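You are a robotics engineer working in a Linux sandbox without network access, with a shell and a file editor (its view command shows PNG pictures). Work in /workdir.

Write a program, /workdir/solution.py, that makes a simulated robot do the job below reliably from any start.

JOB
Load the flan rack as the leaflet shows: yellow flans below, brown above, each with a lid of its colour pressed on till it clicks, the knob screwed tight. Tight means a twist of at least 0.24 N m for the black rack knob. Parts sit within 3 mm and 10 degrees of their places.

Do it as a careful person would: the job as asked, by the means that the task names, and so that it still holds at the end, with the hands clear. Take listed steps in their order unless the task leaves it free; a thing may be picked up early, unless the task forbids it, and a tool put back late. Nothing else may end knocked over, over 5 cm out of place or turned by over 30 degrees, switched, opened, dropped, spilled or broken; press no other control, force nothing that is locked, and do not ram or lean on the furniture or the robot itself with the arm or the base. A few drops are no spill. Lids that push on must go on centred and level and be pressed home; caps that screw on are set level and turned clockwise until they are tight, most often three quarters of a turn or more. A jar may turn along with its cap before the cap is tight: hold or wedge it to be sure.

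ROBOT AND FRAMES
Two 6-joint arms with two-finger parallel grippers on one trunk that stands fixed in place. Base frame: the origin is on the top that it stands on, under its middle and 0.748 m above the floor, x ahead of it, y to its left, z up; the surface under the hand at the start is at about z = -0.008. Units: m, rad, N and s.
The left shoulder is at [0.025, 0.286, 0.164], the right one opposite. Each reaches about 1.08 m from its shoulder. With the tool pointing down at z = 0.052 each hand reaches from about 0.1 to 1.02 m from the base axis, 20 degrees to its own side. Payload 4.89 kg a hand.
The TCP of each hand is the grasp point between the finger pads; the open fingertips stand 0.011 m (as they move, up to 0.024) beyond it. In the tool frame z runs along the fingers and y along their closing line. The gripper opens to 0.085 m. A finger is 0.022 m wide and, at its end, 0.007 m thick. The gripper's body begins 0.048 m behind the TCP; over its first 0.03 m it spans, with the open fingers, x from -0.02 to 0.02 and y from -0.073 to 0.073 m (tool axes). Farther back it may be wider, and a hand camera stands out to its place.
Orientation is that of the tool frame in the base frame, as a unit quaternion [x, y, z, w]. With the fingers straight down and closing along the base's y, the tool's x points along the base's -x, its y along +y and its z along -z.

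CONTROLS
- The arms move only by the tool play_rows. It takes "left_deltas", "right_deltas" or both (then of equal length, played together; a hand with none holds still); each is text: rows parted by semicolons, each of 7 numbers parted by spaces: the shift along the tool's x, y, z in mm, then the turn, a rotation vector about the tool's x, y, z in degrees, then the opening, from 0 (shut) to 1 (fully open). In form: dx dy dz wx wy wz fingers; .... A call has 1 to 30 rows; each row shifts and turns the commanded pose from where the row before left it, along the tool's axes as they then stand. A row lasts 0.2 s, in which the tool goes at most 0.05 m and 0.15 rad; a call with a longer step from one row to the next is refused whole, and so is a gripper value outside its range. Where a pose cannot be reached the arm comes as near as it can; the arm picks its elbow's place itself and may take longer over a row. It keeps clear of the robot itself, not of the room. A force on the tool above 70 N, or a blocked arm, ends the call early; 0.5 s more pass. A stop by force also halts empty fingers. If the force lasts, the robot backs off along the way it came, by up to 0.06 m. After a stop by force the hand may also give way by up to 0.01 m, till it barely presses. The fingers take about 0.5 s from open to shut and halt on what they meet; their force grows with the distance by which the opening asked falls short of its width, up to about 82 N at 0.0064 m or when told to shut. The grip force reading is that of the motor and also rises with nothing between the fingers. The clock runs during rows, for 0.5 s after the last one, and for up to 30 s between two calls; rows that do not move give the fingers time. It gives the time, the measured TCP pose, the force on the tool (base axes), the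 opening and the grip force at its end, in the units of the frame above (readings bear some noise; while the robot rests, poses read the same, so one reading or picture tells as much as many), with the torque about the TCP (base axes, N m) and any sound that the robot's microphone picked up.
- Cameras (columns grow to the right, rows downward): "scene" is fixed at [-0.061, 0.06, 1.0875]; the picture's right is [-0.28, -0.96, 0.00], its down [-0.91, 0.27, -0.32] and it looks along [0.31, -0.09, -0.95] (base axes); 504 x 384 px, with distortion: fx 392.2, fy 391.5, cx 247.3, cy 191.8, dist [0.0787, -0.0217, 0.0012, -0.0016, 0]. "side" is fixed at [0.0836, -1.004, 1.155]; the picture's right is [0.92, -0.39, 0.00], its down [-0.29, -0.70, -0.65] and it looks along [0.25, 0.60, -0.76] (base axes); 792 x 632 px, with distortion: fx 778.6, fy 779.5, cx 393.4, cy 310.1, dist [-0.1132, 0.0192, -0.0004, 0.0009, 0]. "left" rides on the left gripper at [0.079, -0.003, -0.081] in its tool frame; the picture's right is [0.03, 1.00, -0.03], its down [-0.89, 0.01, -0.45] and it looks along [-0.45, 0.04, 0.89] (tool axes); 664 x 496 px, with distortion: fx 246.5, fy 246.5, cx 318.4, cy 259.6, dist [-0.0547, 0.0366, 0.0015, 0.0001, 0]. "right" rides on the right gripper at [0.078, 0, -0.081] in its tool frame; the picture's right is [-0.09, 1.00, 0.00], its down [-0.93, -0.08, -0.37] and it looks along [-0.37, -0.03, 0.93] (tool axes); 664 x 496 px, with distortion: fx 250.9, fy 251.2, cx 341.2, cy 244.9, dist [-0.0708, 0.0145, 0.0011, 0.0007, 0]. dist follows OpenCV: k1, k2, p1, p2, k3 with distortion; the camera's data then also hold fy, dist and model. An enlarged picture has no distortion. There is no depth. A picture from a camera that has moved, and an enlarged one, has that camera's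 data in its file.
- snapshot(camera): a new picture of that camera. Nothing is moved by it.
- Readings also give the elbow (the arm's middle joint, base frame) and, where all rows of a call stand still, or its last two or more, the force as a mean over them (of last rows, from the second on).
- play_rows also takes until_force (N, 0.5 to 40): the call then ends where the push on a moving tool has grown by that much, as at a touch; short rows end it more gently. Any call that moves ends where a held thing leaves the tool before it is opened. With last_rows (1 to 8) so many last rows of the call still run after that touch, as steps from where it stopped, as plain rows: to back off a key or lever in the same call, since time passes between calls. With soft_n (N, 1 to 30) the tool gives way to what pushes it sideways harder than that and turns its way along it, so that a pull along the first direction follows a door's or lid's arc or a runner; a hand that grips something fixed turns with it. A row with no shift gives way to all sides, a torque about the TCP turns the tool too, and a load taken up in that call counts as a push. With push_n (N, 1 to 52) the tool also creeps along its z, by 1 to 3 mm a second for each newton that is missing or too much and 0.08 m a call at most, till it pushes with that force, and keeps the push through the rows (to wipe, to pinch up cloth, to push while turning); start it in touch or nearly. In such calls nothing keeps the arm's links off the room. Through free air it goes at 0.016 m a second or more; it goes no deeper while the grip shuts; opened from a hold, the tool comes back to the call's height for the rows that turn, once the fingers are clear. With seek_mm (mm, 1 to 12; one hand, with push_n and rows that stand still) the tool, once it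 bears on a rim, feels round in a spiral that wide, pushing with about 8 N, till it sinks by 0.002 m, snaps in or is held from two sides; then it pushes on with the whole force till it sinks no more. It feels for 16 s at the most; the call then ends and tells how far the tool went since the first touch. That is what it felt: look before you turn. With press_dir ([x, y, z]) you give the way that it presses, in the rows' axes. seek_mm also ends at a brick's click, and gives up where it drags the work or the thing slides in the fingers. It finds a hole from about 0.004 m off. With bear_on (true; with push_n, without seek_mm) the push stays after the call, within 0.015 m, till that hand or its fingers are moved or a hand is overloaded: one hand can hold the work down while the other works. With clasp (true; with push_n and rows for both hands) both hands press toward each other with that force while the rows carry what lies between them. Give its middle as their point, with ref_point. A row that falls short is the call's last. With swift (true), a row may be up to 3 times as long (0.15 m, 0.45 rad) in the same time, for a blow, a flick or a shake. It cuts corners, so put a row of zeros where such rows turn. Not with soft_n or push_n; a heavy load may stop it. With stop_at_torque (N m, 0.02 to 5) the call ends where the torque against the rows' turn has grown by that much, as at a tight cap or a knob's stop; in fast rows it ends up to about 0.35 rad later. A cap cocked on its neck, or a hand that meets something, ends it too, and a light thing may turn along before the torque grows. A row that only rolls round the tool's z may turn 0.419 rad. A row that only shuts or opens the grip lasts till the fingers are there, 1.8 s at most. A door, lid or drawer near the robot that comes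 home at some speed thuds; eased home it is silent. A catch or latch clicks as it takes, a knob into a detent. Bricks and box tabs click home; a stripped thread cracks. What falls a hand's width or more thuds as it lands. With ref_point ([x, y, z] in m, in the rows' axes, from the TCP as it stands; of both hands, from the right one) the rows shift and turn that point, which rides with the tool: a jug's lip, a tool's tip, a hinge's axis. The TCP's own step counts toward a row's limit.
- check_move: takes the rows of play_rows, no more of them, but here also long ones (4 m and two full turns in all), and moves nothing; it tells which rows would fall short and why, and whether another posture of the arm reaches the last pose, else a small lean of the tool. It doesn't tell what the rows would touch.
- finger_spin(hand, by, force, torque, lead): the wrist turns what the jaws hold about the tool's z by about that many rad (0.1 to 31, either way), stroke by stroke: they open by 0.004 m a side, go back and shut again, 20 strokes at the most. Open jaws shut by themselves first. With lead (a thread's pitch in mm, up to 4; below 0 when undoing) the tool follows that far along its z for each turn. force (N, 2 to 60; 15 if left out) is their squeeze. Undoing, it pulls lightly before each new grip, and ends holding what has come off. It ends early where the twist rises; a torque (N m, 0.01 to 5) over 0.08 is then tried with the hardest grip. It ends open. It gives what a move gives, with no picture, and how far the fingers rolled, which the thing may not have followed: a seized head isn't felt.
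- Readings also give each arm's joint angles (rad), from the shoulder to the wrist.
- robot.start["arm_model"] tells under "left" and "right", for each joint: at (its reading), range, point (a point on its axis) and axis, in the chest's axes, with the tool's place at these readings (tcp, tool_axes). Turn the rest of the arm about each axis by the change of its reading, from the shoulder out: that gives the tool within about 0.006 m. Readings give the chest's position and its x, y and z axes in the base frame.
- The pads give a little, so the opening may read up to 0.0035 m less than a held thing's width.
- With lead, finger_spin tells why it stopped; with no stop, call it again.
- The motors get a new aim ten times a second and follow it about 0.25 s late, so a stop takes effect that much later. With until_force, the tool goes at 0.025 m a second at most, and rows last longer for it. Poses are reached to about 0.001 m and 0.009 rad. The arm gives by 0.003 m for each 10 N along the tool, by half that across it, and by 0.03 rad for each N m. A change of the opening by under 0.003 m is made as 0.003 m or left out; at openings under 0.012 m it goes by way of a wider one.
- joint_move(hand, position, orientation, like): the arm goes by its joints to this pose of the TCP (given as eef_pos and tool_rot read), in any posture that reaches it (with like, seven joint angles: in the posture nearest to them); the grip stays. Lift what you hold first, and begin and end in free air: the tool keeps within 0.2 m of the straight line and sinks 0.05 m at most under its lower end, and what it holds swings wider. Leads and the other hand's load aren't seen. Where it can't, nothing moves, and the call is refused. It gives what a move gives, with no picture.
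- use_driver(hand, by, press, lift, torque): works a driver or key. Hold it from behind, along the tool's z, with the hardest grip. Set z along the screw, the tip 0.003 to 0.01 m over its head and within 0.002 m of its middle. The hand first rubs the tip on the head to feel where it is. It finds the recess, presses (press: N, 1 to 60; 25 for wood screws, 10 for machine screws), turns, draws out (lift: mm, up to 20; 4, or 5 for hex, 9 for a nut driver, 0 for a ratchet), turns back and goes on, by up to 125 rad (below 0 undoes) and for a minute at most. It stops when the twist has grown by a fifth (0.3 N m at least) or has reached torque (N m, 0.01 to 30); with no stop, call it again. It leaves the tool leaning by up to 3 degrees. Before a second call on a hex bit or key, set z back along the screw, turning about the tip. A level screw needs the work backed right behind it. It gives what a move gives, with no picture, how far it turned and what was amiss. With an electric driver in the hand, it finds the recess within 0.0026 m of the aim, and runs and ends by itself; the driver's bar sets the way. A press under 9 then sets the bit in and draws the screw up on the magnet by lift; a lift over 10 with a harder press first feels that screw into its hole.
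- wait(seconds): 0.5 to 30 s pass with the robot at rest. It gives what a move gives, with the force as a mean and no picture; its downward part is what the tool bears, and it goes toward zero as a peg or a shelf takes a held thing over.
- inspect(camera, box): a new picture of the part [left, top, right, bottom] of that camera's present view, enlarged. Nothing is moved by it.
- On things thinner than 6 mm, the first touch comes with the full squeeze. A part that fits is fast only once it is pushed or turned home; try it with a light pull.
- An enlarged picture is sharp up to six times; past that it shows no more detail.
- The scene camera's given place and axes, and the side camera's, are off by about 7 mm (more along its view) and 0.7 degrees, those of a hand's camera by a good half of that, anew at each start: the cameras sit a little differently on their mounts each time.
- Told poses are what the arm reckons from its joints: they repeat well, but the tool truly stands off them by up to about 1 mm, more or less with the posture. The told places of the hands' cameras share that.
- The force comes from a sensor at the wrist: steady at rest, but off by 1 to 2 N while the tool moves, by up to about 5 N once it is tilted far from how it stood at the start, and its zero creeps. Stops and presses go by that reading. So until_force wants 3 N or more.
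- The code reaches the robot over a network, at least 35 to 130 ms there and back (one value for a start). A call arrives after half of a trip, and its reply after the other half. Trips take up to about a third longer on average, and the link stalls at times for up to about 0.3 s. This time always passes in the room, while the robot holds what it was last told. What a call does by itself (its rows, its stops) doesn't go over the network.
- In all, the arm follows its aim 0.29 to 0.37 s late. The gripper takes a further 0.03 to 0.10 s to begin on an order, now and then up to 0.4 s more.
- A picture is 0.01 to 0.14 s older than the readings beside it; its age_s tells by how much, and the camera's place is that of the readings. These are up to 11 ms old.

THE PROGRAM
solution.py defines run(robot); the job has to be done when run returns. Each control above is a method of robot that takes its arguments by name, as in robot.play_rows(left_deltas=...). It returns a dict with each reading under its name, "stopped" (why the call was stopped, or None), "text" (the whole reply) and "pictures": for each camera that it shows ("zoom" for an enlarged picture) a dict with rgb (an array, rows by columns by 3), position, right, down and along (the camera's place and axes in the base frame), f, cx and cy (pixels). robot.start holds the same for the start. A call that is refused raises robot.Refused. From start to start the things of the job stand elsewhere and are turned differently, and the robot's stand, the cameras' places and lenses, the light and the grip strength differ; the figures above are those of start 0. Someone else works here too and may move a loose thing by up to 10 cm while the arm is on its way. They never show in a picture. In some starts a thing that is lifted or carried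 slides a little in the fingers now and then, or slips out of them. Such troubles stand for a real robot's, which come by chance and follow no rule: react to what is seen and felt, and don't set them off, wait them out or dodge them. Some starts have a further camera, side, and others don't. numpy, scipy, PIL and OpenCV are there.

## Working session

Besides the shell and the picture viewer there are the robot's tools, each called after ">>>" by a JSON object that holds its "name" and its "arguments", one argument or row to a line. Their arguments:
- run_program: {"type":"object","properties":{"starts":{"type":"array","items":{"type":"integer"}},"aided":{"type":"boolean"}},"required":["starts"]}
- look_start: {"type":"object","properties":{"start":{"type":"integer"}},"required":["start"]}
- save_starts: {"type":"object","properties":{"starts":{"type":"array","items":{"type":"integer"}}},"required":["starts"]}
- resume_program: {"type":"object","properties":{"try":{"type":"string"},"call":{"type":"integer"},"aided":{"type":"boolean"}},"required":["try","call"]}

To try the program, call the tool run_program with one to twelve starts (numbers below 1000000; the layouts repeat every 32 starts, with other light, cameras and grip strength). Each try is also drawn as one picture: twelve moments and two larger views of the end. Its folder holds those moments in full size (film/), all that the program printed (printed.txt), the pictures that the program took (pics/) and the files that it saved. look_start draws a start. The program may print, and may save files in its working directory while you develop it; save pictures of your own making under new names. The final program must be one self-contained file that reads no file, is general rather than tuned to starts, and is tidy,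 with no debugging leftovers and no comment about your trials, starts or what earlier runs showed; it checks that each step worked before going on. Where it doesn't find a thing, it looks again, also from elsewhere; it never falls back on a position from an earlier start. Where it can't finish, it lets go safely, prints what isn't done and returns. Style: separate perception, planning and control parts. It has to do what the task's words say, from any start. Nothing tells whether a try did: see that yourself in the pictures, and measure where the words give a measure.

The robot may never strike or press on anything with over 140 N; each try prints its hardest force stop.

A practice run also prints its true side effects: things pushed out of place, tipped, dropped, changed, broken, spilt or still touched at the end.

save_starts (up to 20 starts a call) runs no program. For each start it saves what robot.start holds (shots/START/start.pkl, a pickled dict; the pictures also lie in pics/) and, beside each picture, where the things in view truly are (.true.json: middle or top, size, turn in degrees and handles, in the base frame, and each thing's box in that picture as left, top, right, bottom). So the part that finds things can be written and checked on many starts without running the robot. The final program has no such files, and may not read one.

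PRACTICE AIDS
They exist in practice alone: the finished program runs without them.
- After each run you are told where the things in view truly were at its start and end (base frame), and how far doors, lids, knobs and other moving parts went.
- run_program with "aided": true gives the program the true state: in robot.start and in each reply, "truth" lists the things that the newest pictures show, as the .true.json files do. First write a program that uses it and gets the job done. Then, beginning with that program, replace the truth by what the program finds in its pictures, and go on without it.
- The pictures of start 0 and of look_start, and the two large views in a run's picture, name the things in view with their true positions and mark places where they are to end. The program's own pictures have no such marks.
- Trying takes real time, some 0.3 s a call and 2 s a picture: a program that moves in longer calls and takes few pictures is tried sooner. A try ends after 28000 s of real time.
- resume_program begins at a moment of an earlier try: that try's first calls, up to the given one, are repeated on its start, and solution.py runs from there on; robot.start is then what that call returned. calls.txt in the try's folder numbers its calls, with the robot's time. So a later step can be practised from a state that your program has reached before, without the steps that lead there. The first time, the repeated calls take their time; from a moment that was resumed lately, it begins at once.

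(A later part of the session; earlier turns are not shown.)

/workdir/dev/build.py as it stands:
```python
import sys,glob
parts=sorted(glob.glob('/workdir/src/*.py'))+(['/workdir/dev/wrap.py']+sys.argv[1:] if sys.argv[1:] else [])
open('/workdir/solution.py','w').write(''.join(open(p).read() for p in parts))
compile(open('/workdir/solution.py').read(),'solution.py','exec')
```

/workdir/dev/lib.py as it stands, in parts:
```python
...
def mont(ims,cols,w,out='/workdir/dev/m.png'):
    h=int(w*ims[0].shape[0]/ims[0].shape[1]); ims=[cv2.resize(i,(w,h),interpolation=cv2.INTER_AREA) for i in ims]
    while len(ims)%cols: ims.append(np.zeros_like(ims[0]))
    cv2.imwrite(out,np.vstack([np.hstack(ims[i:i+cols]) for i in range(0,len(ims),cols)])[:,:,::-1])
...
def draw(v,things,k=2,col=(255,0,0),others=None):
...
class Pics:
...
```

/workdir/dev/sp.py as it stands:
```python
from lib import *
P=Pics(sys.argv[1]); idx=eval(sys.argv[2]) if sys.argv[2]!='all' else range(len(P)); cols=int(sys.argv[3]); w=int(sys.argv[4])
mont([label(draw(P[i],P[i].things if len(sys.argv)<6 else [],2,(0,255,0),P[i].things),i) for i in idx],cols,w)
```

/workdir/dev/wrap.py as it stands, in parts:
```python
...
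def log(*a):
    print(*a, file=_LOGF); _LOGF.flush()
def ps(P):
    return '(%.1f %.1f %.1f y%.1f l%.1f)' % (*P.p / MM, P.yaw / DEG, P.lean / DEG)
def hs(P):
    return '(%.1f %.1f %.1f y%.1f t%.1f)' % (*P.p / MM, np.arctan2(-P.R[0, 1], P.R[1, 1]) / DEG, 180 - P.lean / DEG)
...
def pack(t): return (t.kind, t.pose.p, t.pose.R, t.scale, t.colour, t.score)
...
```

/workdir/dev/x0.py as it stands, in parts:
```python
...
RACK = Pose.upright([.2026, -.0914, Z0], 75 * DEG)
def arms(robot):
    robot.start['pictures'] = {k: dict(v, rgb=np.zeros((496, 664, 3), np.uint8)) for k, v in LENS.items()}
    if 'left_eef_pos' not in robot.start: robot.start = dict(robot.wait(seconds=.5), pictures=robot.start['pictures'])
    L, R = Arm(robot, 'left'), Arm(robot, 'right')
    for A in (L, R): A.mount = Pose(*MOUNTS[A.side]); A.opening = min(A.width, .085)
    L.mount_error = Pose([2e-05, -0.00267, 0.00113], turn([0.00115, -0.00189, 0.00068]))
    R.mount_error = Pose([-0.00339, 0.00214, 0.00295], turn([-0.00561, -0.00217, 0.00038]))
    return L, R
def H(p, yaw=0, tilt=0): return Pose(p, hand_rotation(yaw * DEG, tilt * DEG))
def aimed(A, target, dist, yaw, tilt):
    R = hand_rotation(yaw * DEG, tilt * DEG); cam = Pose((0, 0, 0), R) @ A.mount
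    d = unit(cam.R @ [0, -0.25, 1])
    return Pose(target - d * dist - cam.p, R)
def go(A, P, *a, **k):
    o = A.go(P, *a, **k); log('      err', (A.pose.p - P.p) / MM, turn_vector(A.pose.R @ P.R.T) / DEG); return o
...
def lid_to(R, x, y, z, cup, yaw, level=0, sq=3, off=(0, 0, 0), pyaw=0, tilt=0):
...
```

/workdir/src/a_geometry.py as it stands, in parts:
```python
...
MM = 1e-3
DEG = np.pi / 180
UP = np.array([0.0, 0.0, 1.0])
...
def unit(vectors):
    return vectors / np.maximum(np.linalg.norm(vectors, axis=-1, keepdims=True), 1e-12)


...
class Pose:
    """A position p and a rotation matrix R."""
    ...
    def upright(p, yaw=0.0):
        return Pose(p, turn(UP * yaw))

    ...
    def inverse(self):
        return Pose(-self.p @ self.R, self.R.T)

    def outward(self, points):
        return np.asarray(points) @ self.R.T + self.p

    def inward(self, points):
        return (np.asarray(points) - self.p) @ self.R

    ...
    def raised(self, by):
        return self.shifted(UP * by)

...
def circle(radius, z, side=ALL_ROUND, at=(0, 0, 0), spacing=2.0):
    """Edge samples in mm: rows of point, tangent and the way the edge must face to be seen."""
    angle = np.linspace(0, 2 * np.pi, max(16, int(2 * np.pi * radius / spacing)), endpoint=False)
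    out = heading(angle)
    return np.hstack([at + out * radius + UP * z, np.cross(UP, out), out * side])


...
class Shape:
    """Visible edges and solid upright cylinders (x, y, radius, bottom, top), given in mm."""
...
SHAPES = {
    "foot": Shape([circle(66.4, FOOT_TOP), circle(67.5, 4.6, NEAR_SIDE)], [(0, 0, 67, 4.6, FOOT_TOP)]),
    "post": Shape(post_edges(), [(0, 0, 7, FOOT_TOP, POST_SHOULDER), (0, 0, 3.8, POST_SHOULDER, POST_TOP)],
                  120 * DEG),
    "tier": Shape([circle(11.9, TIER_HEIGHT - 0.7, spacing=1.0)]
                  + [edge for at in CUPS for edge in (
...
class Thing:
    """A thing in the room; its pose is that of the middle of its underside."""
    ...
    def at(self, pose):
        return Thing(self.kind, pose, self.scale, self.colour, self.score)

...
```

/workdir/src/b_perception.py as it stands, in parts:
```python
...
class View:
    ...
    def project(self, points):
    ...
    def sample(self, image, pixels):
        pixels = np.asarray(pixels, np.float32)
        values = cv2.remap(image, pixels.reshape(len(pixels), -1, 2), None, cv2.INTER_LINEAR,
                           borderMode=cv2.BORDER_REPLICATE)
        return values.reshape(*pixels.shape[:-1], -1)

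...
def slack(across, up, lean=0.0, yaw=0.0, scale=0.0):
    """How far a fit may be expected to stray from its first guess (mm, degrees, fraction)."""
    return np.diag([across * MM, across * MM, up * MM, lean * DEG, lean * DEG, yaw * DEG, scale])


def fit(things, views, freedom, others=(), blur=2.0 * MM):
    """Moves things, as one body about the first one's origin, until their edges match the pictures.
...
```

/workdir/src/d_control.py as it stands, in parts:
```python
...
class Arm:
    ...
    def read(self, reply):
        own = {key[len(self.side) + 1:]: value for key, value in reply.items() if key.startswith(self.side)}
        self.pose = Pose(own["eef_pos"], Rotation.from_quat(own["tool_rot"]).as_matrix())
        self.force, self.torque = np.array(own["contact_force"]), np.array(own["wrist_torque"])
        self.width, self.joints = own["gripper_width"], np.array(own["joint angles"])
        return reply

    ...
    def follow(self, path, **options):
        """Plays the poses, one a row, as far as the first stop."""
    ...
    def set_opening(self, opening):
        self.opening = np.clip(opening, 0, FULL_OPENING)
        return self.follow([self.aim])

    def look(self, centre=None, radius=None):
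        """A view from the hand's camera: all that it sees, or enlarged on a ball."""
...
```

View /workdir/dev/m.png

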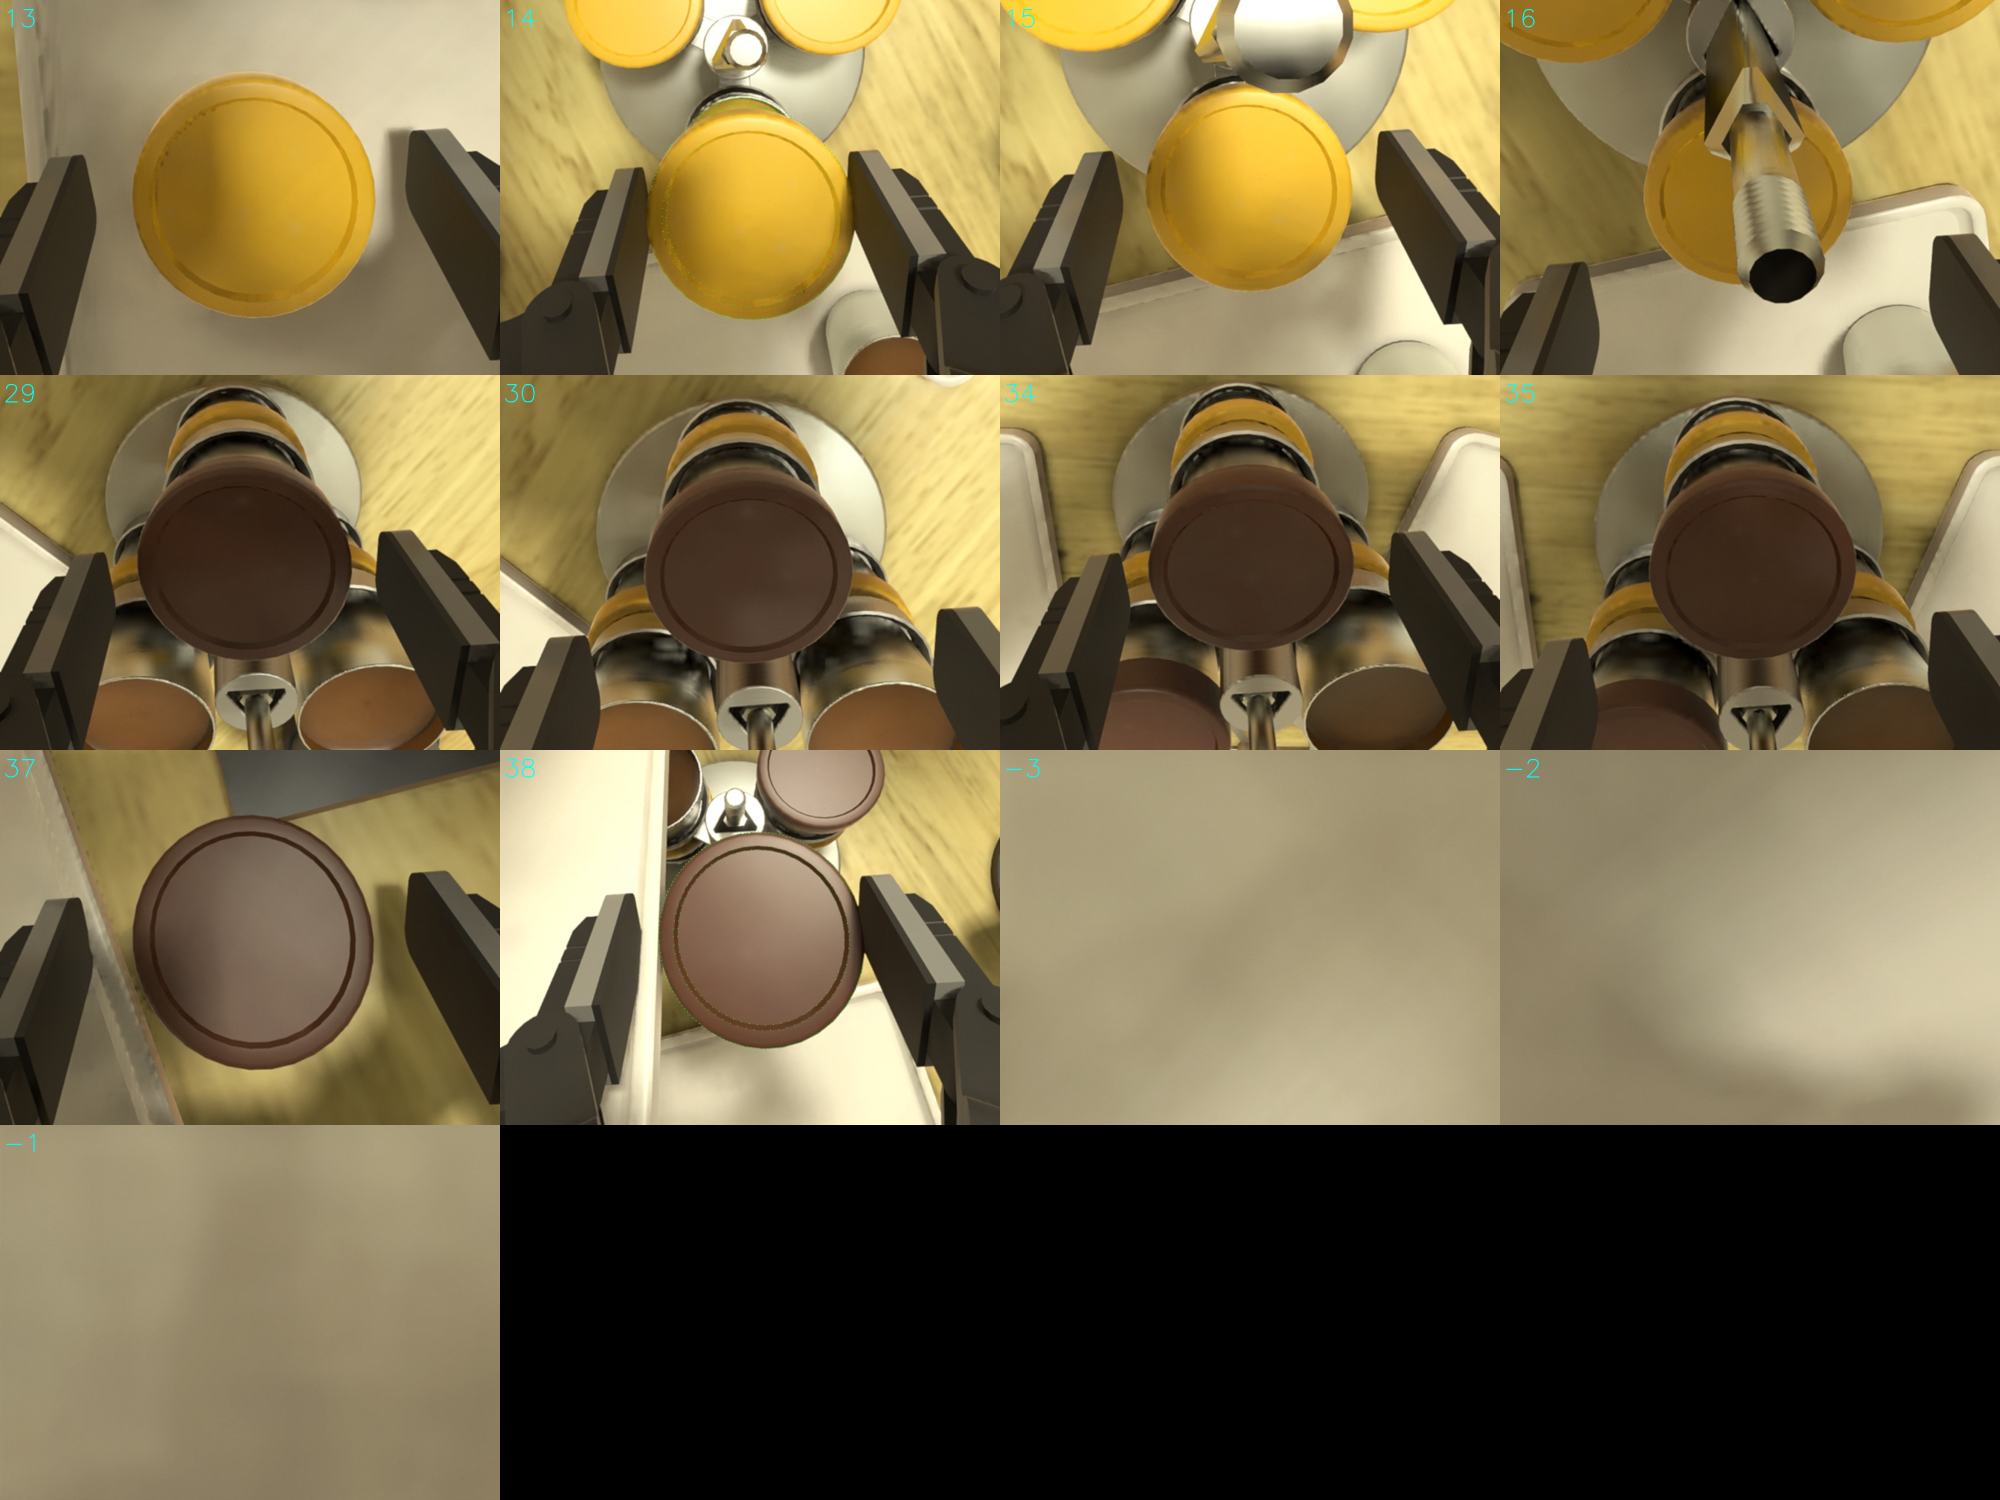

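```bash
cd /workdir && grep "^#19[0-2]\|^#13[0-7]" runs/011_start0/dev.txt | cut -c1-150; cat > dev/x6.py <<'E'
@spied
def run(robot):
    _ST['n'] = 191
    L, R = arms(robot)
    for (x, y, cup, yaw, off, pyaw, push) in ((.3187, -.2598, -45, 135, (3, 0, 0), 0, 8), (.3295, -.3385, 195, 15, (0, 3, 0), 70, 20)):
        g, F = lid_to(R, x, y, .006, cup, yaw, 1, sq=4, off=off, pyaw=pyaw)
        go(R, g.raised(-.004), .002, until_force=5, soft_n=1)
        R.follow([R.aim] * 5, push_n=push, seek_mm=4)
        R.set_opening(.07); R.look(F.top, .05)
        go(R, R.aim.raised(.04)); R.set_opening(0)
        g = H(F.top + UP * .027, yaw)
        go(R, g.raised(.012), settle=1)
        go(R, g.raised(-.015), .002, until_force=25)
        go(R, g.raised(.15))
    go(R, H([.33, -.2, .25], 0)); R.opening = .085
    K = np.array([.3769, -.1349, Z0 + .015])
    for yaw, tilt, d in ((100, -25, .15), (40, 0, .17), (20, 35, .17)):
        go(R, aimed(R, K, d, yaw, tilt), settle=2); R.look(K, .035)
    go(R, H([.35, -.12, .2], 0))
    Gd = Thing('guard', Pose.upright([.4113, -.0405, Z0], 39 * DEG), S); R.opening = .045
    def G(): return H(Gd.pose.p + UP * .030, 9)
    go(R, G().raised(.06), settle=2); v1 = R.look(Gd.pose.p, .06)
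    Gd, = fit([Gd], [v1], slack(3, .5, 0, 3)); log(ps(Gd.pose), Gd.score)
    go(R, G(), .02, settle=2); v2 = R.look(Gd.pose.p, .06)
    Gd, = fit([Gd], [v1, v2], slack(3, 1, 0, 3)); log(ps(Gd.pose), Gd.score)
    R.set_opening(.018); held = R.pose.inverse() @ Gd.pose
    go(R, R.aim.raised(.19), .03)
    seat = Pose.upright(RACK.p + UP * .1182 * S, RACK.yaw - 30 * DEG)
    go(R, seat.raised(.07) @ held.inverse(), .03, settle=2)
    v = R.look(seat.p + UP * .05, .06); Gd = Gd.at(R.pose @ held); log(ps(Gd.pose))
    Gd, = fit([Gd], [v], slack(1, 1, 2, 2)); log(ps(Gd.pose), Gd.score); held = R.pose.inverse() @ Gd.pose; _PICS[-1]['things'] = [pack(Gd)]
    go(R, seat.raised(.036) @ held.inverse(), settle=2); log('seat', hs(seat @ held.inverse())); R.look(seat.p + UP * .03, .03)
    go(R, seat.raised(-.004) @ held.inverse(), .002, until_force=6, soft_n=1)
    R.look(seat.p, .06)
    R.set_opening(.045); go(R, R.aim.raised(.04)); R.look(seat.p, .07); go(R, R.aim.raised(.04))
    Kn = Thing('knob', Pose([.3769, -.1349, Z0]), S); R.opening = .055
    def G(): return H(Kn.pose.p + UP * .036, 30)
    go(R, G().raised(.2)); go(R, G().raised(.06), settle=2); v1 = R.look(Kn.top, .04)
    go(R, G(), .02, settle=2); v2 = R.look(Kn.top, .04)
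    R.set_opening(.028); R.look(Kn.top, .04)
    go(R, G().raised(.19), .03)
E
python dev/build.py dev/x0.py dev/x6.py
```

```text
#130 t210  right=9 until_force=4 (214.6 -47.7 68.2 y74.8 t19.9) F [ 2.5 -0.4  2.5] T [ 0.16  0.36 -0.09] w55.9 g20 STOP<row 7 (right hand): touch ~>  
#131 t212  right=1 (214.6 -47.7 68.1 y74.8 t19.9) F [ 2.4 -0.6  1.5] T [ 0.16  0.32 -0.07] w70.3 g0  heard: snap {'heard': 'snap'}
#132 pic 15 right f558
#133 t213  right=4 (214.5 -48.2 218.1 y74.7 t19.9) F [ 2.  -0.4  0.9] T [ 0.11  0.28 -0.08] w70.3 g0   
#134 t215  right=3 (213.8 -48.3 205.6 y75.2 t0.2) F [-0.2 -0.4  0.3] T [ 0.06 -0.02  0.  ] w0.0 g65   
#135 t216  right=4 (214.3 -48.3 88.1 y75.2 t0.2) F [ 0.1 -0.2  0.9] T [0.04 0.02 0.01] w0.0 g65   
#136 t220  right=13 (214.8 -47.2 78.2 y75.2 t0.2) F [-1.6 -4.7 30.3] T [-0.15  0.09  0.01] w0.0 g72   
#137 t221  right=1 (214.1 -48.1 105.5 y75.2 t0.2) F [-0.2 -0.3 -0.1] T [ 0.05 -0.03 -0.01] w0.0 g65   
#190 t314  left=3 (235.5 -123.2 239.8 y-45.2 t0.4) F [-0.1  0.5 -0.1] T [-0.08 -0.02  0.  ] w63.8 g0   
#191 t317  left=12 (380.7 348.6 302.0 y-20.2 t0.1) F [0.1 0.7 0.6] T [-0.12  0.01  0.02] w63.8 g0   
#192 t318  right=3 (318.0 -260.1 251.4 y-0.0 t0.0) F [0.1 0.3 0. ] T [-0.02  0.03  0.01] w71.4 g0   
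```

>>> {"name": "resume_program", "arguments": {
  "try": "011_start0",
  "call": 191
}}

```text
start 0: the program ran to its end; ended at 442 s after 74 calls; force stops 0; side effects: fr knob is still touched; picture: runs/012_start0/film.png
truly, at the start (base frame, m): rack foot middle [0.203, -0.091, 0.068], turned 105.0 degrees; three-cup tier middle [0.462, 0.255, 0.02], turned -86.0 degrees; three-cup tier middle [0.574, -0.408, 0.02], turned -52.0 degrees; egg flan middle [0.205, 0.262, 0.019], turned 29.0 degrees; egg flan middle [0.281, 0.122, 0.019], turned -82.0 degrees; egg flan middle [0.28, 0.024, 0.019], turned 142.0 degrees; coffee flan middle [0.295, 0.266, 0.019], turned 0.0 degrees; coffee flan middle [0.186, 0.176, 0.019], turned -45.0 degrees; coffee flan middle [0.186, 0.075, 0.019], turned 97.0 degrees; spoked lid guard middle [0.412, -0.04, 0.001], turned -81.0 degrees; yellow flan lid middle [0.289, -0.437, 0.004], turned -125.0 degrees; yellow flan lid middle [0.372, -0.404, 0.004], turned 75.0 degrees; yellow flan lid middle [0.244, -0.24, 0.004], turned -85.0 degrees; brown flan lid middle [0.33, -0.338, 0.004], turned -141.0 degrees; brown flan lid middle [0.163, -0.299, -0.002], turned -7.0 degrees; brown flan lid middle [0.319, -0.259, 0.004], turned 110.0 degrees
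truly, at the end (base frame, m): rack foot middle [0.203, -0.091, 0.068], turned 105.0 degrees; three-cup tier middle [0.21, -0.099, 0.031], turned -136.0 degrees; three-cup tier middle [0.207, -0.08, 0.087], turned -15.0 degrees; egg flan middle [0.159, -0.101, 0.029], turned -76.0 degrees; egg flan middle [0.234, -0.123, 0.029], turned -78.0 degrees; egg flan middle [0.215, -0.047, 0.029], turned 92.0 degrees; coffee flan middle [0.3, 0.272, 0.019], turned 0.0 degrees; coffee flan middle [0.216, -0.047, 0.084], turned -130.0 degrees; coffee flan middle [0.236, -0.122, 0.084], turned 74.0 degrees; spoked lid guard middle [0.204, -0.091, 0.123], turned -85.0 degrees; yellow flan lid middle [0.215, -0.047, 0.048], turned -60.0 degrees; yellow flan lid middle [0.159, -0.101, 0.048], turned 121.0 degrees; yellow flan lid middle [0.234, -0.123, 0.048], turned 20.0 degrees; brown flan lid middle [0.159, -0.102, 0.075], turned 162.0 degrees; brown flan lid middle [0.163, -0.299, -0.002], turned -7.0 degrees; brown flan lid middle [0.236, -0.122, 0.103], turned -114.0 degrees
```

```bash
cd /workdir && cat runs/012_start0/dev.txt | grep "STOP\|heard\|push_n\|seat\|until\|^(\|right=1 .*g[1-9][0-9]\|Trace\|Error" | cut -c1-420 | sed 's/ \+/ /g; s/\[ /[/g; s/T \[[^]]*\]//'; tail -2 runs/012_start0/dev.txt | cut -c1-200;  cd dev;  python sp.py 012 "range(8,20)" 4 500
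```

```text
(319.0 -259.5 -2.2 y0.0 l0.0) 0.732683888788764
#197 t325 right=1 (319.0 -259.8 20.5 y0.3 t0.1) F [0.3 -0.4 0.6]  w56.6 g32 
#198 t326 right=1 (318.7 -259.8 39.7 y0.3 t0.1) F [-0.5 -0.3 -0.3]  w56.6 g32 
(234.7 -123.3 155.6 y134.5 l0.2)
(234.9 -123.2 155.9 y134.5 l0.2) 0.7855161755941913
(234.5 -123.3 61.5 y0.0 l0.0)
(235.2 -123.1 61.5 y0.0 l0.0) 0.8285526948343166
seat (238.0 -123.2 118.0 y135.0 t0.0)
#204 t338 right=9 until_force=5 soft_n=1 (238.6 -123.4 127.0 y135.0 t0.2) F [0.4 -0.1 0.9]  w56.6 g31 STOP<row 5 (right hand): touch ~> 
#205 t346 right=5 push_n=8 seek_mm=4 (236.0 -123.6 119.3 y135.5 t0.3) F [-0.8 -0.7 3.2]  w56.6 g32 STOP<row 5 (right hand): it sank and bears again, or is held from two sides; the commanded pose is now the measured one> the right tool went since the first touch: [-0.0027, -0.0001, -0.007] {'the right tool went since the first touch': [-0.0027, -0.0001, -0.007]}
#209 t350 right=1 (235.9 -123.3 158.4 y135.5 t0.3) F [-0.4 -0.2 -0.7]  w0.0 g62 
#211 t355 right=14 until_force=25 (236.0 -123.4 131.3 y135.0 t0.5) F [-1.1 -1.5 3.5]  w0.0 g72 STOP<row 13 (right hand): touch ~> heard: snap {'heard': 'snap'}
(329.8 -337.4 -2.2 y0.0 l0.0) 0.7027642422389939
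#218 t364 right=1 (329.5 -339.0 20.7 y69.9 t0.2) F [0.1 0.1 -0.2]  w55.9 g24 
#219 t366 right=1 (329.1 -338.7 40.9 y69.9 t0.2) F [0.1 -0.2 -1. ]  w55.9 g28 
(158.6 -103.2 156.2 y-54.7 l0.4)
(158.6 -103.3 155.8 y-54.7 l0.4) 0.7350216637291319
(159.1 -103.1 61.5 y0.0 l0.0)
(157.1 -104.1 61.4 y0.0 l0.0) 0.19923257660727905
seat (155.5 -101.5 118.7 y15.0 t0.0)
#225 t377 right=9 until_force=5 soft_n=1 (155.6 -102.1 114.6 y15.2 t0.4) F [0.1 0. 0.3]  w55.9 g27 
#226 t388 right=5 push_n=20 seek_mm=4 (157.2 -103.3 89.8 y13.6 t0.5) F [-0.4 -0.7 1.1]  w55.9 g27 STOP<row 5 (right hand): it sank and bears again, or is held from two sides; the commanded pose is now the measured one> the right tool went since the first touch: [0.0015, -0.0013, -0.0027] {'the right tool went since the first touch': [0.0015, -0.0013, -0.0027]}
#230 t392 right=1 (157.0 -103.4 129.9 y13.7 t0.5) F [0. -0.6 -0.3]  w0.0 g65 
#232 t396 right=14 until_force=25 (157.5 -104.3 116.3 y14.9 t0.1) F [0.1 -0.5 0. ]  w0.0 g66 
(411.3 -40.1 -7.6 y38.6 l0.0) 0.7384641153987902
(411.3 -40.0 -7.7 y38.7 l0.0) 0.7104100754649454
#246 t418 right=1 (411.4 -39.5 22.8 y8.8 t0.3) F [0.7 -0.5 0.1]  w25.5 g80 
(202.7 -92.2 182.5 y45.3 l0.4)
(202.5 -92.0 182.7 y46.0 l0.1) 0.6196042483408871
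seat (202.7 -91.2 143.4 y14.5 t0.0)
#252 t429 right=20 until_force=6 soft_n=1 (203.3 -91.0 144.4 y14.4 t0.5) F [-0.5 0.1 1.3]  w25.1 g78 STOP<row 20 (right hand): touch ~> 
#263 t440 right=1 (377.2 -135.1 28.9 y30.1 t0.4) F [-1. -1.2 2.7]  w34.6 g48 
#265 t442  right=7 (376.7 -135.2 218.1 y30.1 t0.2) F [ 0.5 -0.1 -1.1] T [ 0.02  0.1  -0.01] w34.6 g48   
      err [-0.2 -0.3  0.1] [0.22 0.06 0.13]
```

View /workdir/dev/m.png

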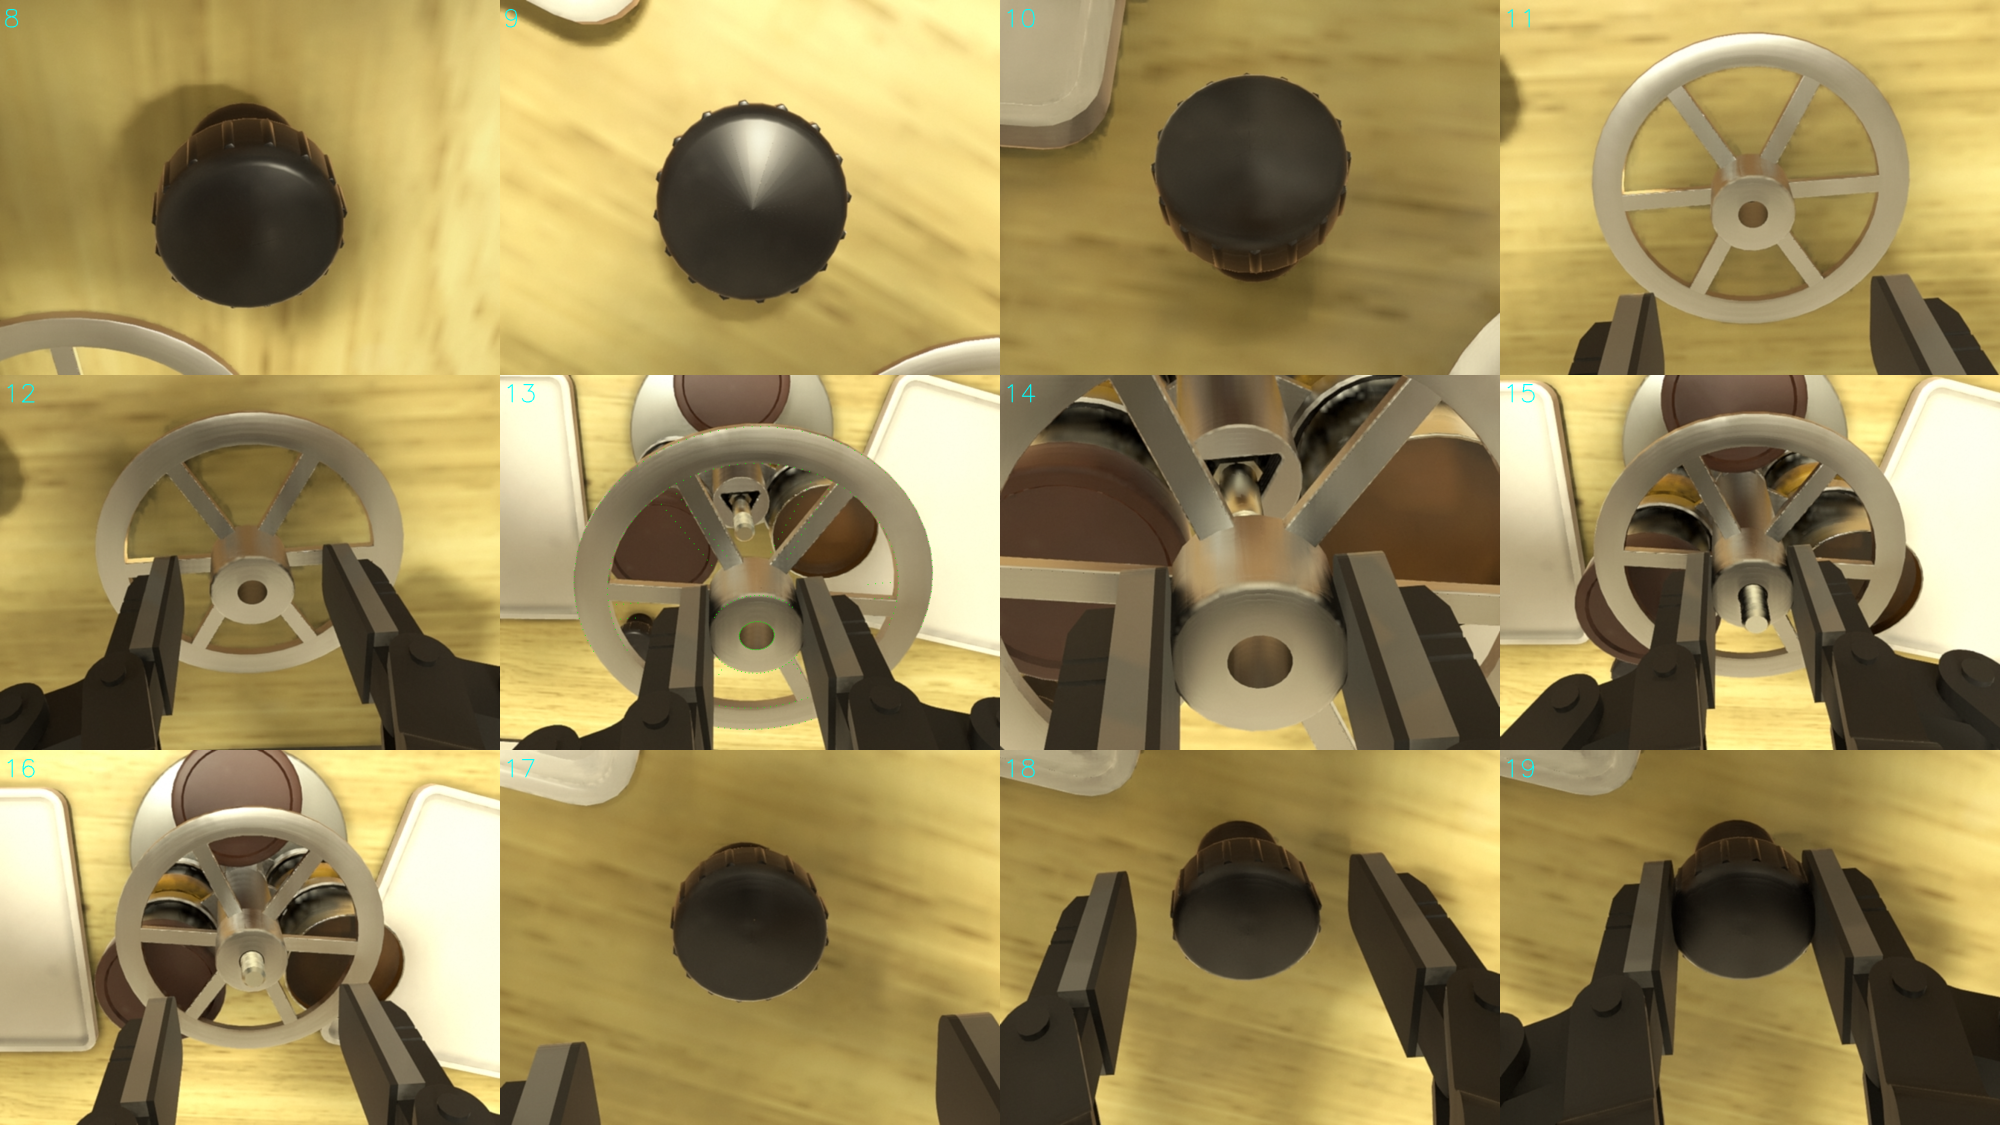

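```bash
cd /workdir && cat > dev/x7.py <<'E'
@spied
def run(robot):
    _ST['n'] = 265
    L, R = arms(robot); R.opening = .028
    g = H([.2034, -.0912, .131 + .0369], 30)
    go(R, g.raised(.05), .03, settle=2); R.look(g.p, .05)
    go(R, g.raised(.018), settle=2); R.look(g.p - UP * .02, .04)
    go(R, g, .002, until_force=4, soft_n=1); R.look(g.p - UP * .03, .06)
    for i in range(3):
        o = R.read(robot.finger_spin(hand='right', by=31, force=15, torque=.3, lead=1.25)); log(o['text'])
        R.look(g.p - UP * .03, .07)
        if o['stopped']: break
    R.aim = R.pose; R.opening = .05
    go(R, R.aim.raised(.05))
E
python dev/build.py dev/x0.py dev/x7.py
```

```text
(no output)
```

>>> {"name": "resume_program", "arguments": {
  "try": "012_start0",
  "call": 265
}}

```text
start 0: the program ran to its end; ended at 458 s after 9 calls; force stops 0; side effects: none; picture: runs/013_start0/film.png
truly, at the start (base frame, m): rack foot middle [0.203, -0.091, 0.068], turned 105.0 degrees; three-cup tier middle [0.462, 0.255, 0.02], turned -86.0 degrees; three-cup tier middle [0.574, -0.408, 0.02], turned -52.0 degrees; egg flan middle [0.205, 0.262, 0.019], turned 29.0 degrees; egg flan middle [0.281, 0.122, 0.019], turned -82.0 degrees; egg flan middle [0.28, 0.024, 0.019], turned 142.0 degrees; coffee flan middle [0.295, 0.266, 0.019], turned 0.0 degrees; coffee flan middle [0.186, 0.176, 0.019], turned -45.0 degrees; coffee flan middle [0.186, 0.075, 0.019], turned 97.0 degrees; spoked lid guard middle [0.412, -0.04, 0.001], turned -81.0 degrees; yellow flan lid middle [0.289, -0.437, 0.004], turned -125.0 degrees; yellow flan lid middle [0.372, -0.404, 0.004], turned 75.0 degrees; yellow flan lid middle [0.244, -0.24, 0.004], turned -85.0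 degrees; brown flan lid middle [0.33, -0.338, 0.004], turned -141.0 degrees; brown flan lid middle [0.163, -0.299, -0.002], turned -7.0 degrees; brown flan lid middle [0.319, -0.259, 0.004], turned 110.0 degrees
truly, at the end (base frame, m): rack foot middle [0.206, -0.091, 0.068], turned 104.0 degrees; three-cup tier middle [0.213, -0.099, 0.031], turned -137.0 degrees; three-cup tier middle [0.209, -0.08, 0.087], turned -15.0 degrees; egg flan middle [0.161, -0.1, 0.029], turned -77.0 degrees; egg flan middle [0.236, -0.124, 0.029], turned -80.0 degrees; egg flan middle [0.219, -0.047, 0.029], turned 90.0 degrees; coffee flan middle [0.3, 0.272, 0.019], turned 0.0 degrees; coffee flan middle [0.219, -0.047, 0.084], turned -129.0 degrees; coffee flan middle [0.238, -0.123, 0.084], turned 74.0 degrees; spoked lid guard middle [0.17, -0.093, 0.104], turned -85.0 degrees; yellow flan lid middle [0.219, -0.047, 0.048], turned -61.0 degrees; yellow flan lid middle [0.161, -0.1, 0.048], turned 119.0 degrees; yellow flan lid middle [0.236, -0.124, 0.048], turned 19.0 degrees; brown flan lid middle [0.161, -0.102, 0.073], turned 160.0 degrees; brown flan lid middle [0.163, -0.299, -0.002], turned -7.0 degrees; brown flan lid middle [0.238, -0.123, 0.103], turned -114.0 degrees
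```

```bash
cd /workdir && cat runs/013_start0/dev.txt | grep -v "err \[\|^left\|^right\|^chest" | cut -c1-600 | sed 's/ \+/ /g; s/\[ /[/g';  cd dev;  python sp.py 013 all 4 450
```

```text
#266 t449 right=8 (203.4 -91.2 218.7 y29.7 t0.1) F [0.1 -0.3 -0.1] T [0.08 0.03 0. ] w28.1 g0 
#267 pic 0 right f705
#268 t451 right=3 (203.6 -91.0 186.7 y30.3 t0.1) F [-0.4 -0.1 -0.3] T [0.03 -0.04 0. ] w28.1 g0 
#269 pic 1 right f819
#270 t454 right=10 until_force=4 soft_n=1 (203.6 -91.1 168.7 y30.3 t0.1) F [-0.4 0. 0.3] T [0.01 -0.05 0. ] w28.1 g0 
#271 pic 2 right f502
#272 t456 finger_spin hand=right by=31 force=15 torque=0.3 lead=1.25 (203.5 -91.1 168.7 y29.7 t0.1) F [0. 0.2 0.8] T [-0.02 0.01 0. ] w0.0 g62 STOP<the jaws are shut, and hold nothing> fingers rolled: 0.0 | strokes: 0 {'fingers rolled': 0.0, 'strokes': 0}
t: 456.5
fingers rolled: 0.0
strokes: 0
stopped: the jaws are shut, and hold nothing
#273 pic 3 right f425
#274 t458 right=2 (203.1 -91.4 218.9 y29.7 t0.1) F [-0.2 0.3 -0.3] T [-0.03 -0.02 -0.02] w50.2 g0 
```

View /workdir/dev/m.png

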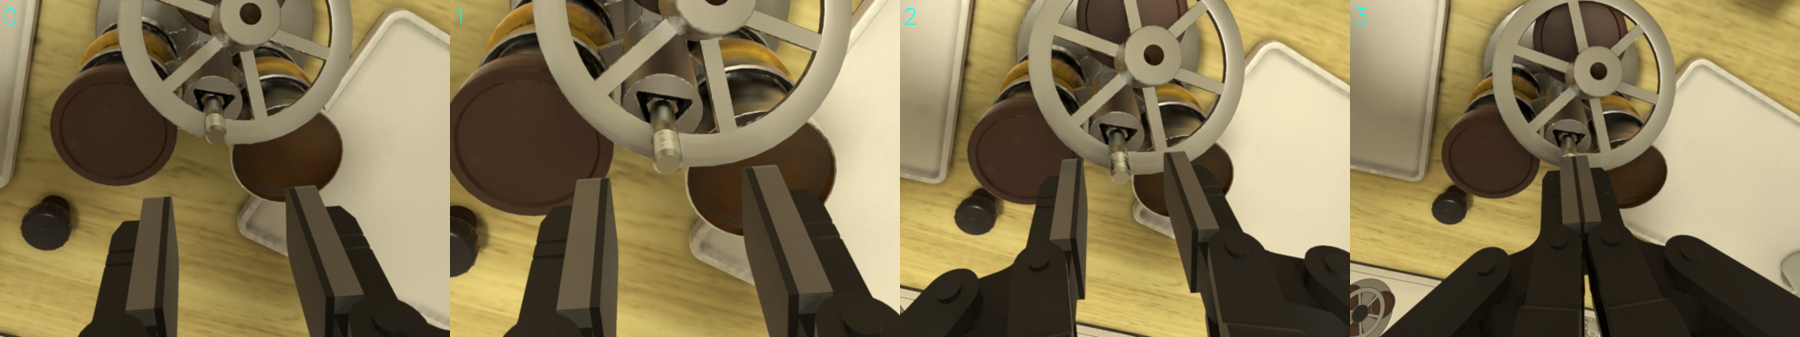

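```bash
cd /workdir/dev && cat > t8.py <<'E'
from lib import *
S=1.024
P=Pics('012'); Q=Pics('011')
def crop(v,t,r,k=3):
    im=draw(v,[t],k,(0,255,0)); c=t.pose.outward(UP*t.height/2); u=v.project(c)*k; h=int(r*v.focal[0]/v.camera.inward(c)[2]*k)
    im=cv2.getRectSubPix(im,(2*h,2*h),tuple(map(float,u))); return (255*(im/255.)**.7).astype(np.uint8)
ims=[]
K=Thing('knob',Pose([.3769,-.1349,-.0078]),S); V=[P[i] for i in (8,9,10,17,18)]
K2,=fit([K],V,slack(2,3,0,0,.03)); print(ps(K2.pose),K2.scale,K2.score)
ims+=[crop(P[i],K2,.026) for i in (8,10,18)]
G=Thing('guard',Pose.upright([.4113,-.040,-.0077],38.7*DEG),S); ims+=[crop(P[12],G,.03)]
for R,i,j,p in ((P,0,1,(.319,-.2595,-.002)),(Q,36,37,(.1627,-.2994,-.0078)),(Q,12,13,(.2885,-.4372,-.002))):
    D,=fit([Thing('lid',Pose(p),S)],[R[i],R[j]],slack(2,1)); print(ps(D.pose),D.score); ims+=[crop(R[j],D,.033)]
ims+=[crop(R[i],D,.033)]
mont(ims,4,500)
E
python t8.py
```

```text
(377.3 -134.6 -11.8 y0.0 l0.0) 1.0819372170762558 0.786995926569499
(319.0 -259.5 -2.2 y0.0 l0.0) 0.732352931314895
(162.7 -299.4 -7.5 y0.0 l0.0) 0.9077183816701455
(288.0 -436.6 -1.5 y0.0 l0.0) 0.8072150358691661
```

View /workdir/dev/m.png

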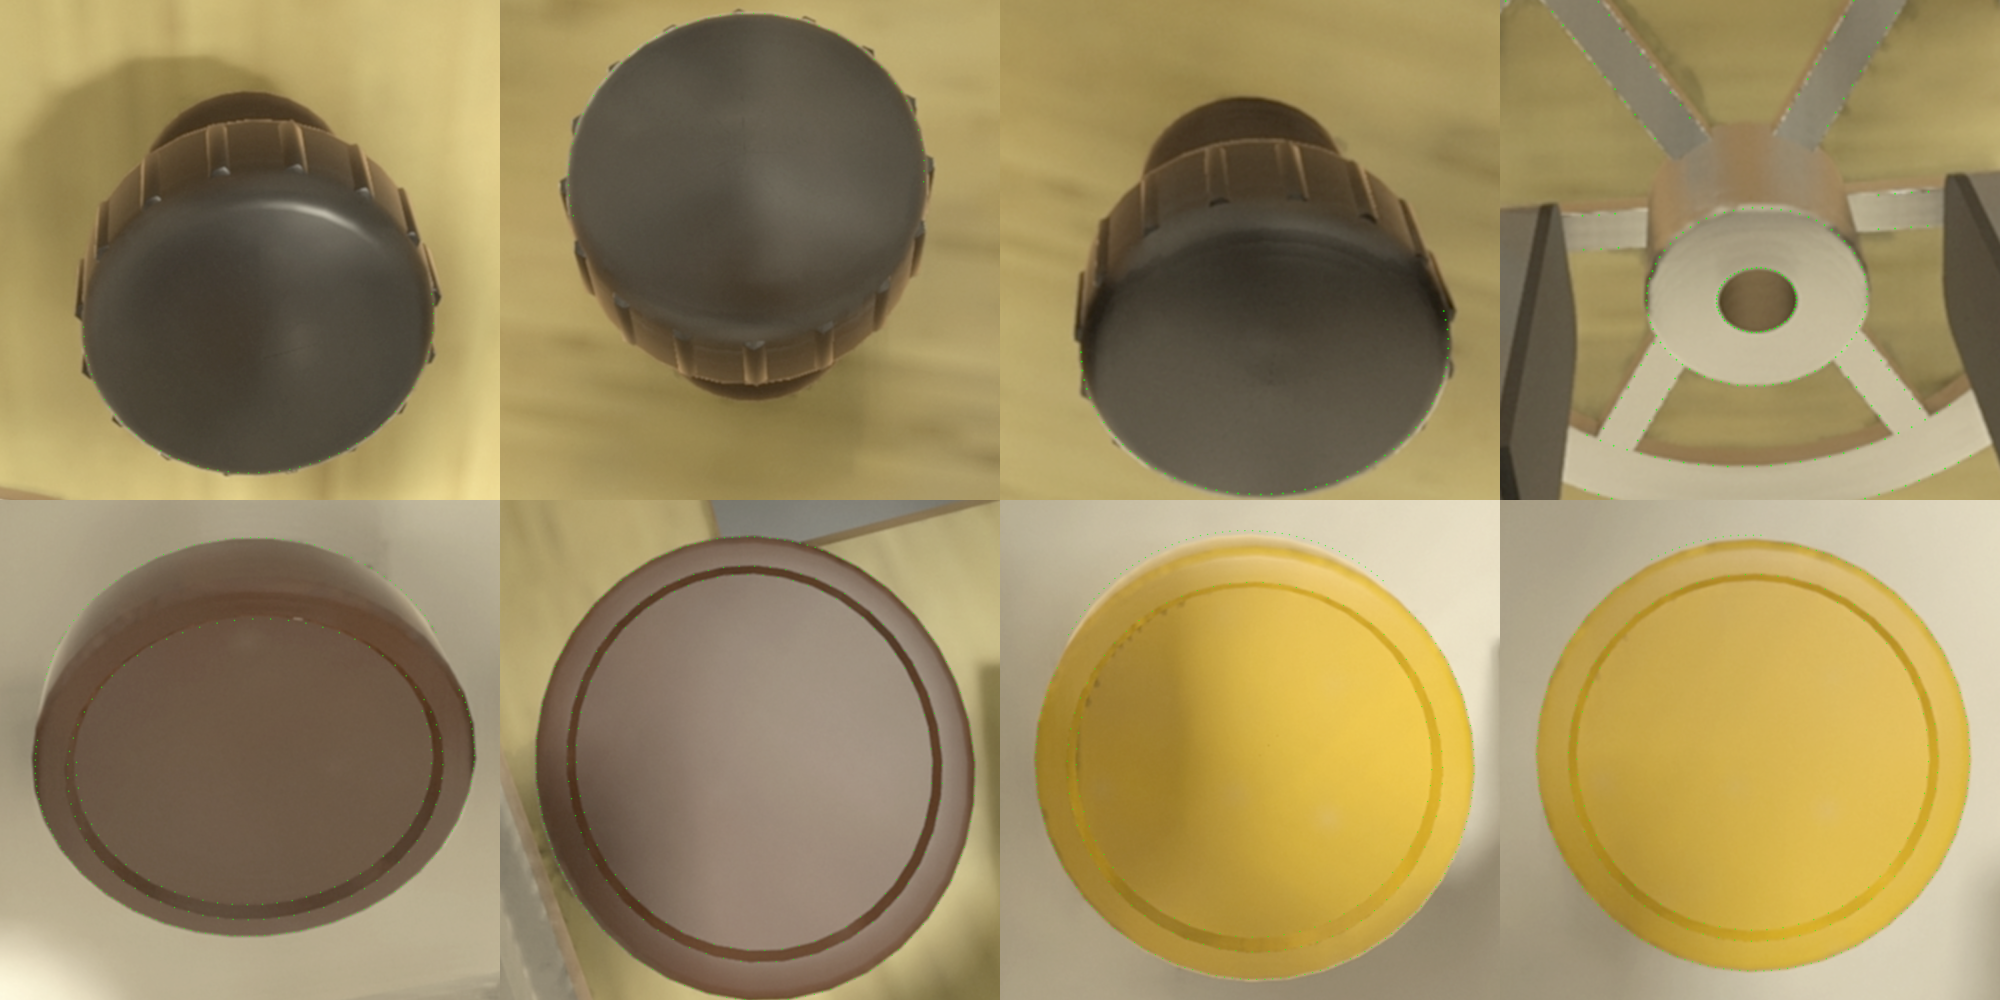

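```bash
cd /workdir/dev && cat > t9.py <<'E'
from lib import *
S=1.024
P=Pics('012'); Q=Pics('011'); N=Pics('009'); F=Pics('008'); A=Pics('007')
def bundle(name,circs,samples):
    circs=[list(c) for c in circs]; V=[[R[i] for i in ii] for R,ii,p in samples]; pos=[np.array(p) for R,ii,p in samples]
    for it in range(4):
        SHAPES['all']=Shape([circle(r,z,sd,spacing=1) for r,z,sd in circs])
        pos=[fit([Thing('all',Pose(p),S)],v,slack(1.5,0),blur=.8*MM)[0].pose.p for p,v in zip(pos,V)]
        out=[]
        for c in circs:
            SHAPES['one']=Shape([circle(c[0],0,c[2],spacing=1)])
            f=[fit([Thing('one',Pose(p+UP*c[1]*MM*S),S)],v,slack(0,.5,0,0,.02),blur=.4*MM)[0] for p,v in zip(pos,V)]
            r=[c[0]*t.scale/S for t in f]; z=[(t.pose.p[2]-p[2])/MM/S for t,p in zip(f,pos)]
            c[0],c[1]=np.median(r),np.median(z); out.append([c[0],np.std(r),c[1],np.std(z),np.mean([t.score for t in f])])
    print(name); print(np.array(out))
bundle('lid',[(27,10.5,-1),(27.4,.3,1),(22.9,11.5,0),(22,9.9,-1)],[(P,(0,1),(.319,-.2595,-.002)),(P,(4,5),(.3298,-.3374,-.002)),(Q,(36,37),(.1627,-.2994,-.0078)),(Q,(12,13),(.288,-.4366,-.002)),(N,(2,3),(.2437,-.2399,-.002)),(N,(9,10),(.3715,-.4036,-.002))])
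bundle('knob',[(16.4,27.3,-1),(16.9,14.1,1)],[(P,(8,9,10,17,18),(.3773,-.1346,-.0078))])
bundle('flan',[(24.4,41.3,1),(24.4,41.3,-1),(20.5,.5,1),(23.5,37.5,-1)],[(F,(1,2),(.28,.0238,-.002)),(F,(6,7),(.2808,.1217,-.002)),(F,(11,12),(.2051,.2609,-.002))])
bundle('foot',[(66.4,10.6,0),(67.5,4.6,1),(2.9,147.7,0)],[(A,(0,1,2),(.2026,-.0914,-.008))])
K=Thing('knob',Pose([.3773,-.1346,-.0078]),S)
for i in (8,10,18):
    v=P[i]; d=unit((v.camera.p-K.pose.p)*[1,1,0]); r=np.arange(8,15,.1); pr=v.sample(v.tones,v.project(K.pose.p+d*r[:,None]*MM*S)).mean(1); print('base',r[np.diff(pr).argmax()])
V=[A[i] for i in range(3)]
for yaw in (65,75,85):
    t=fit([Thing(k,Pose.upright([.2026,-.0914,-.008],yaw*DEG),1.015) for k in('foot','post')],V,slack(2,1.5,0,10,.02),blur=1.5*MM)[0]; print(ps(t.pose),t.scale,t.score)
E
python t9.py
```

```text
lid
[[27.06  0.06 10.5   0.13  0.92]
 [27.19  0.13  0.61  0.23  0.67]
 [22.98  0.02 11.5   0.04  0.83]
 [22.13  0.03 10.    0.04  0.87]]
knob
[[16.45  0.   27.08  0.    0.79]
 [16.49  0.   17.02  0.    0.73]]
flan
[[23.8   0.06 41.12  0.02  0.77]
 [23.84  0.02 41.51  0.07  0.93]
 [20.66  0.05  0.78  0.01  0.51]
 [24.05  0.01 37.01  0.04  0.57]]
foot
[[ 65.92   0.    11.5    0.     0.66]
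 [ 67.07   0.     4.21   0.     0.64]
 [  2.89   0.   147.53   0.     0.59]]
base 10.89999999999999
base 11.199999999999989
base 10.89999999999999
(202.9 -91.9 -7.3 y77.7 l0.0) 1.017604457244881 0.6073405673508778
(202.9 -91.9 -7.3 y77.9 l0.0) 1.017661991854981 0.6071793865712622
(202.9 -91.9 -7.3 y78.1 l0.0) 1.0176791432924324 0.6072681749794631
```

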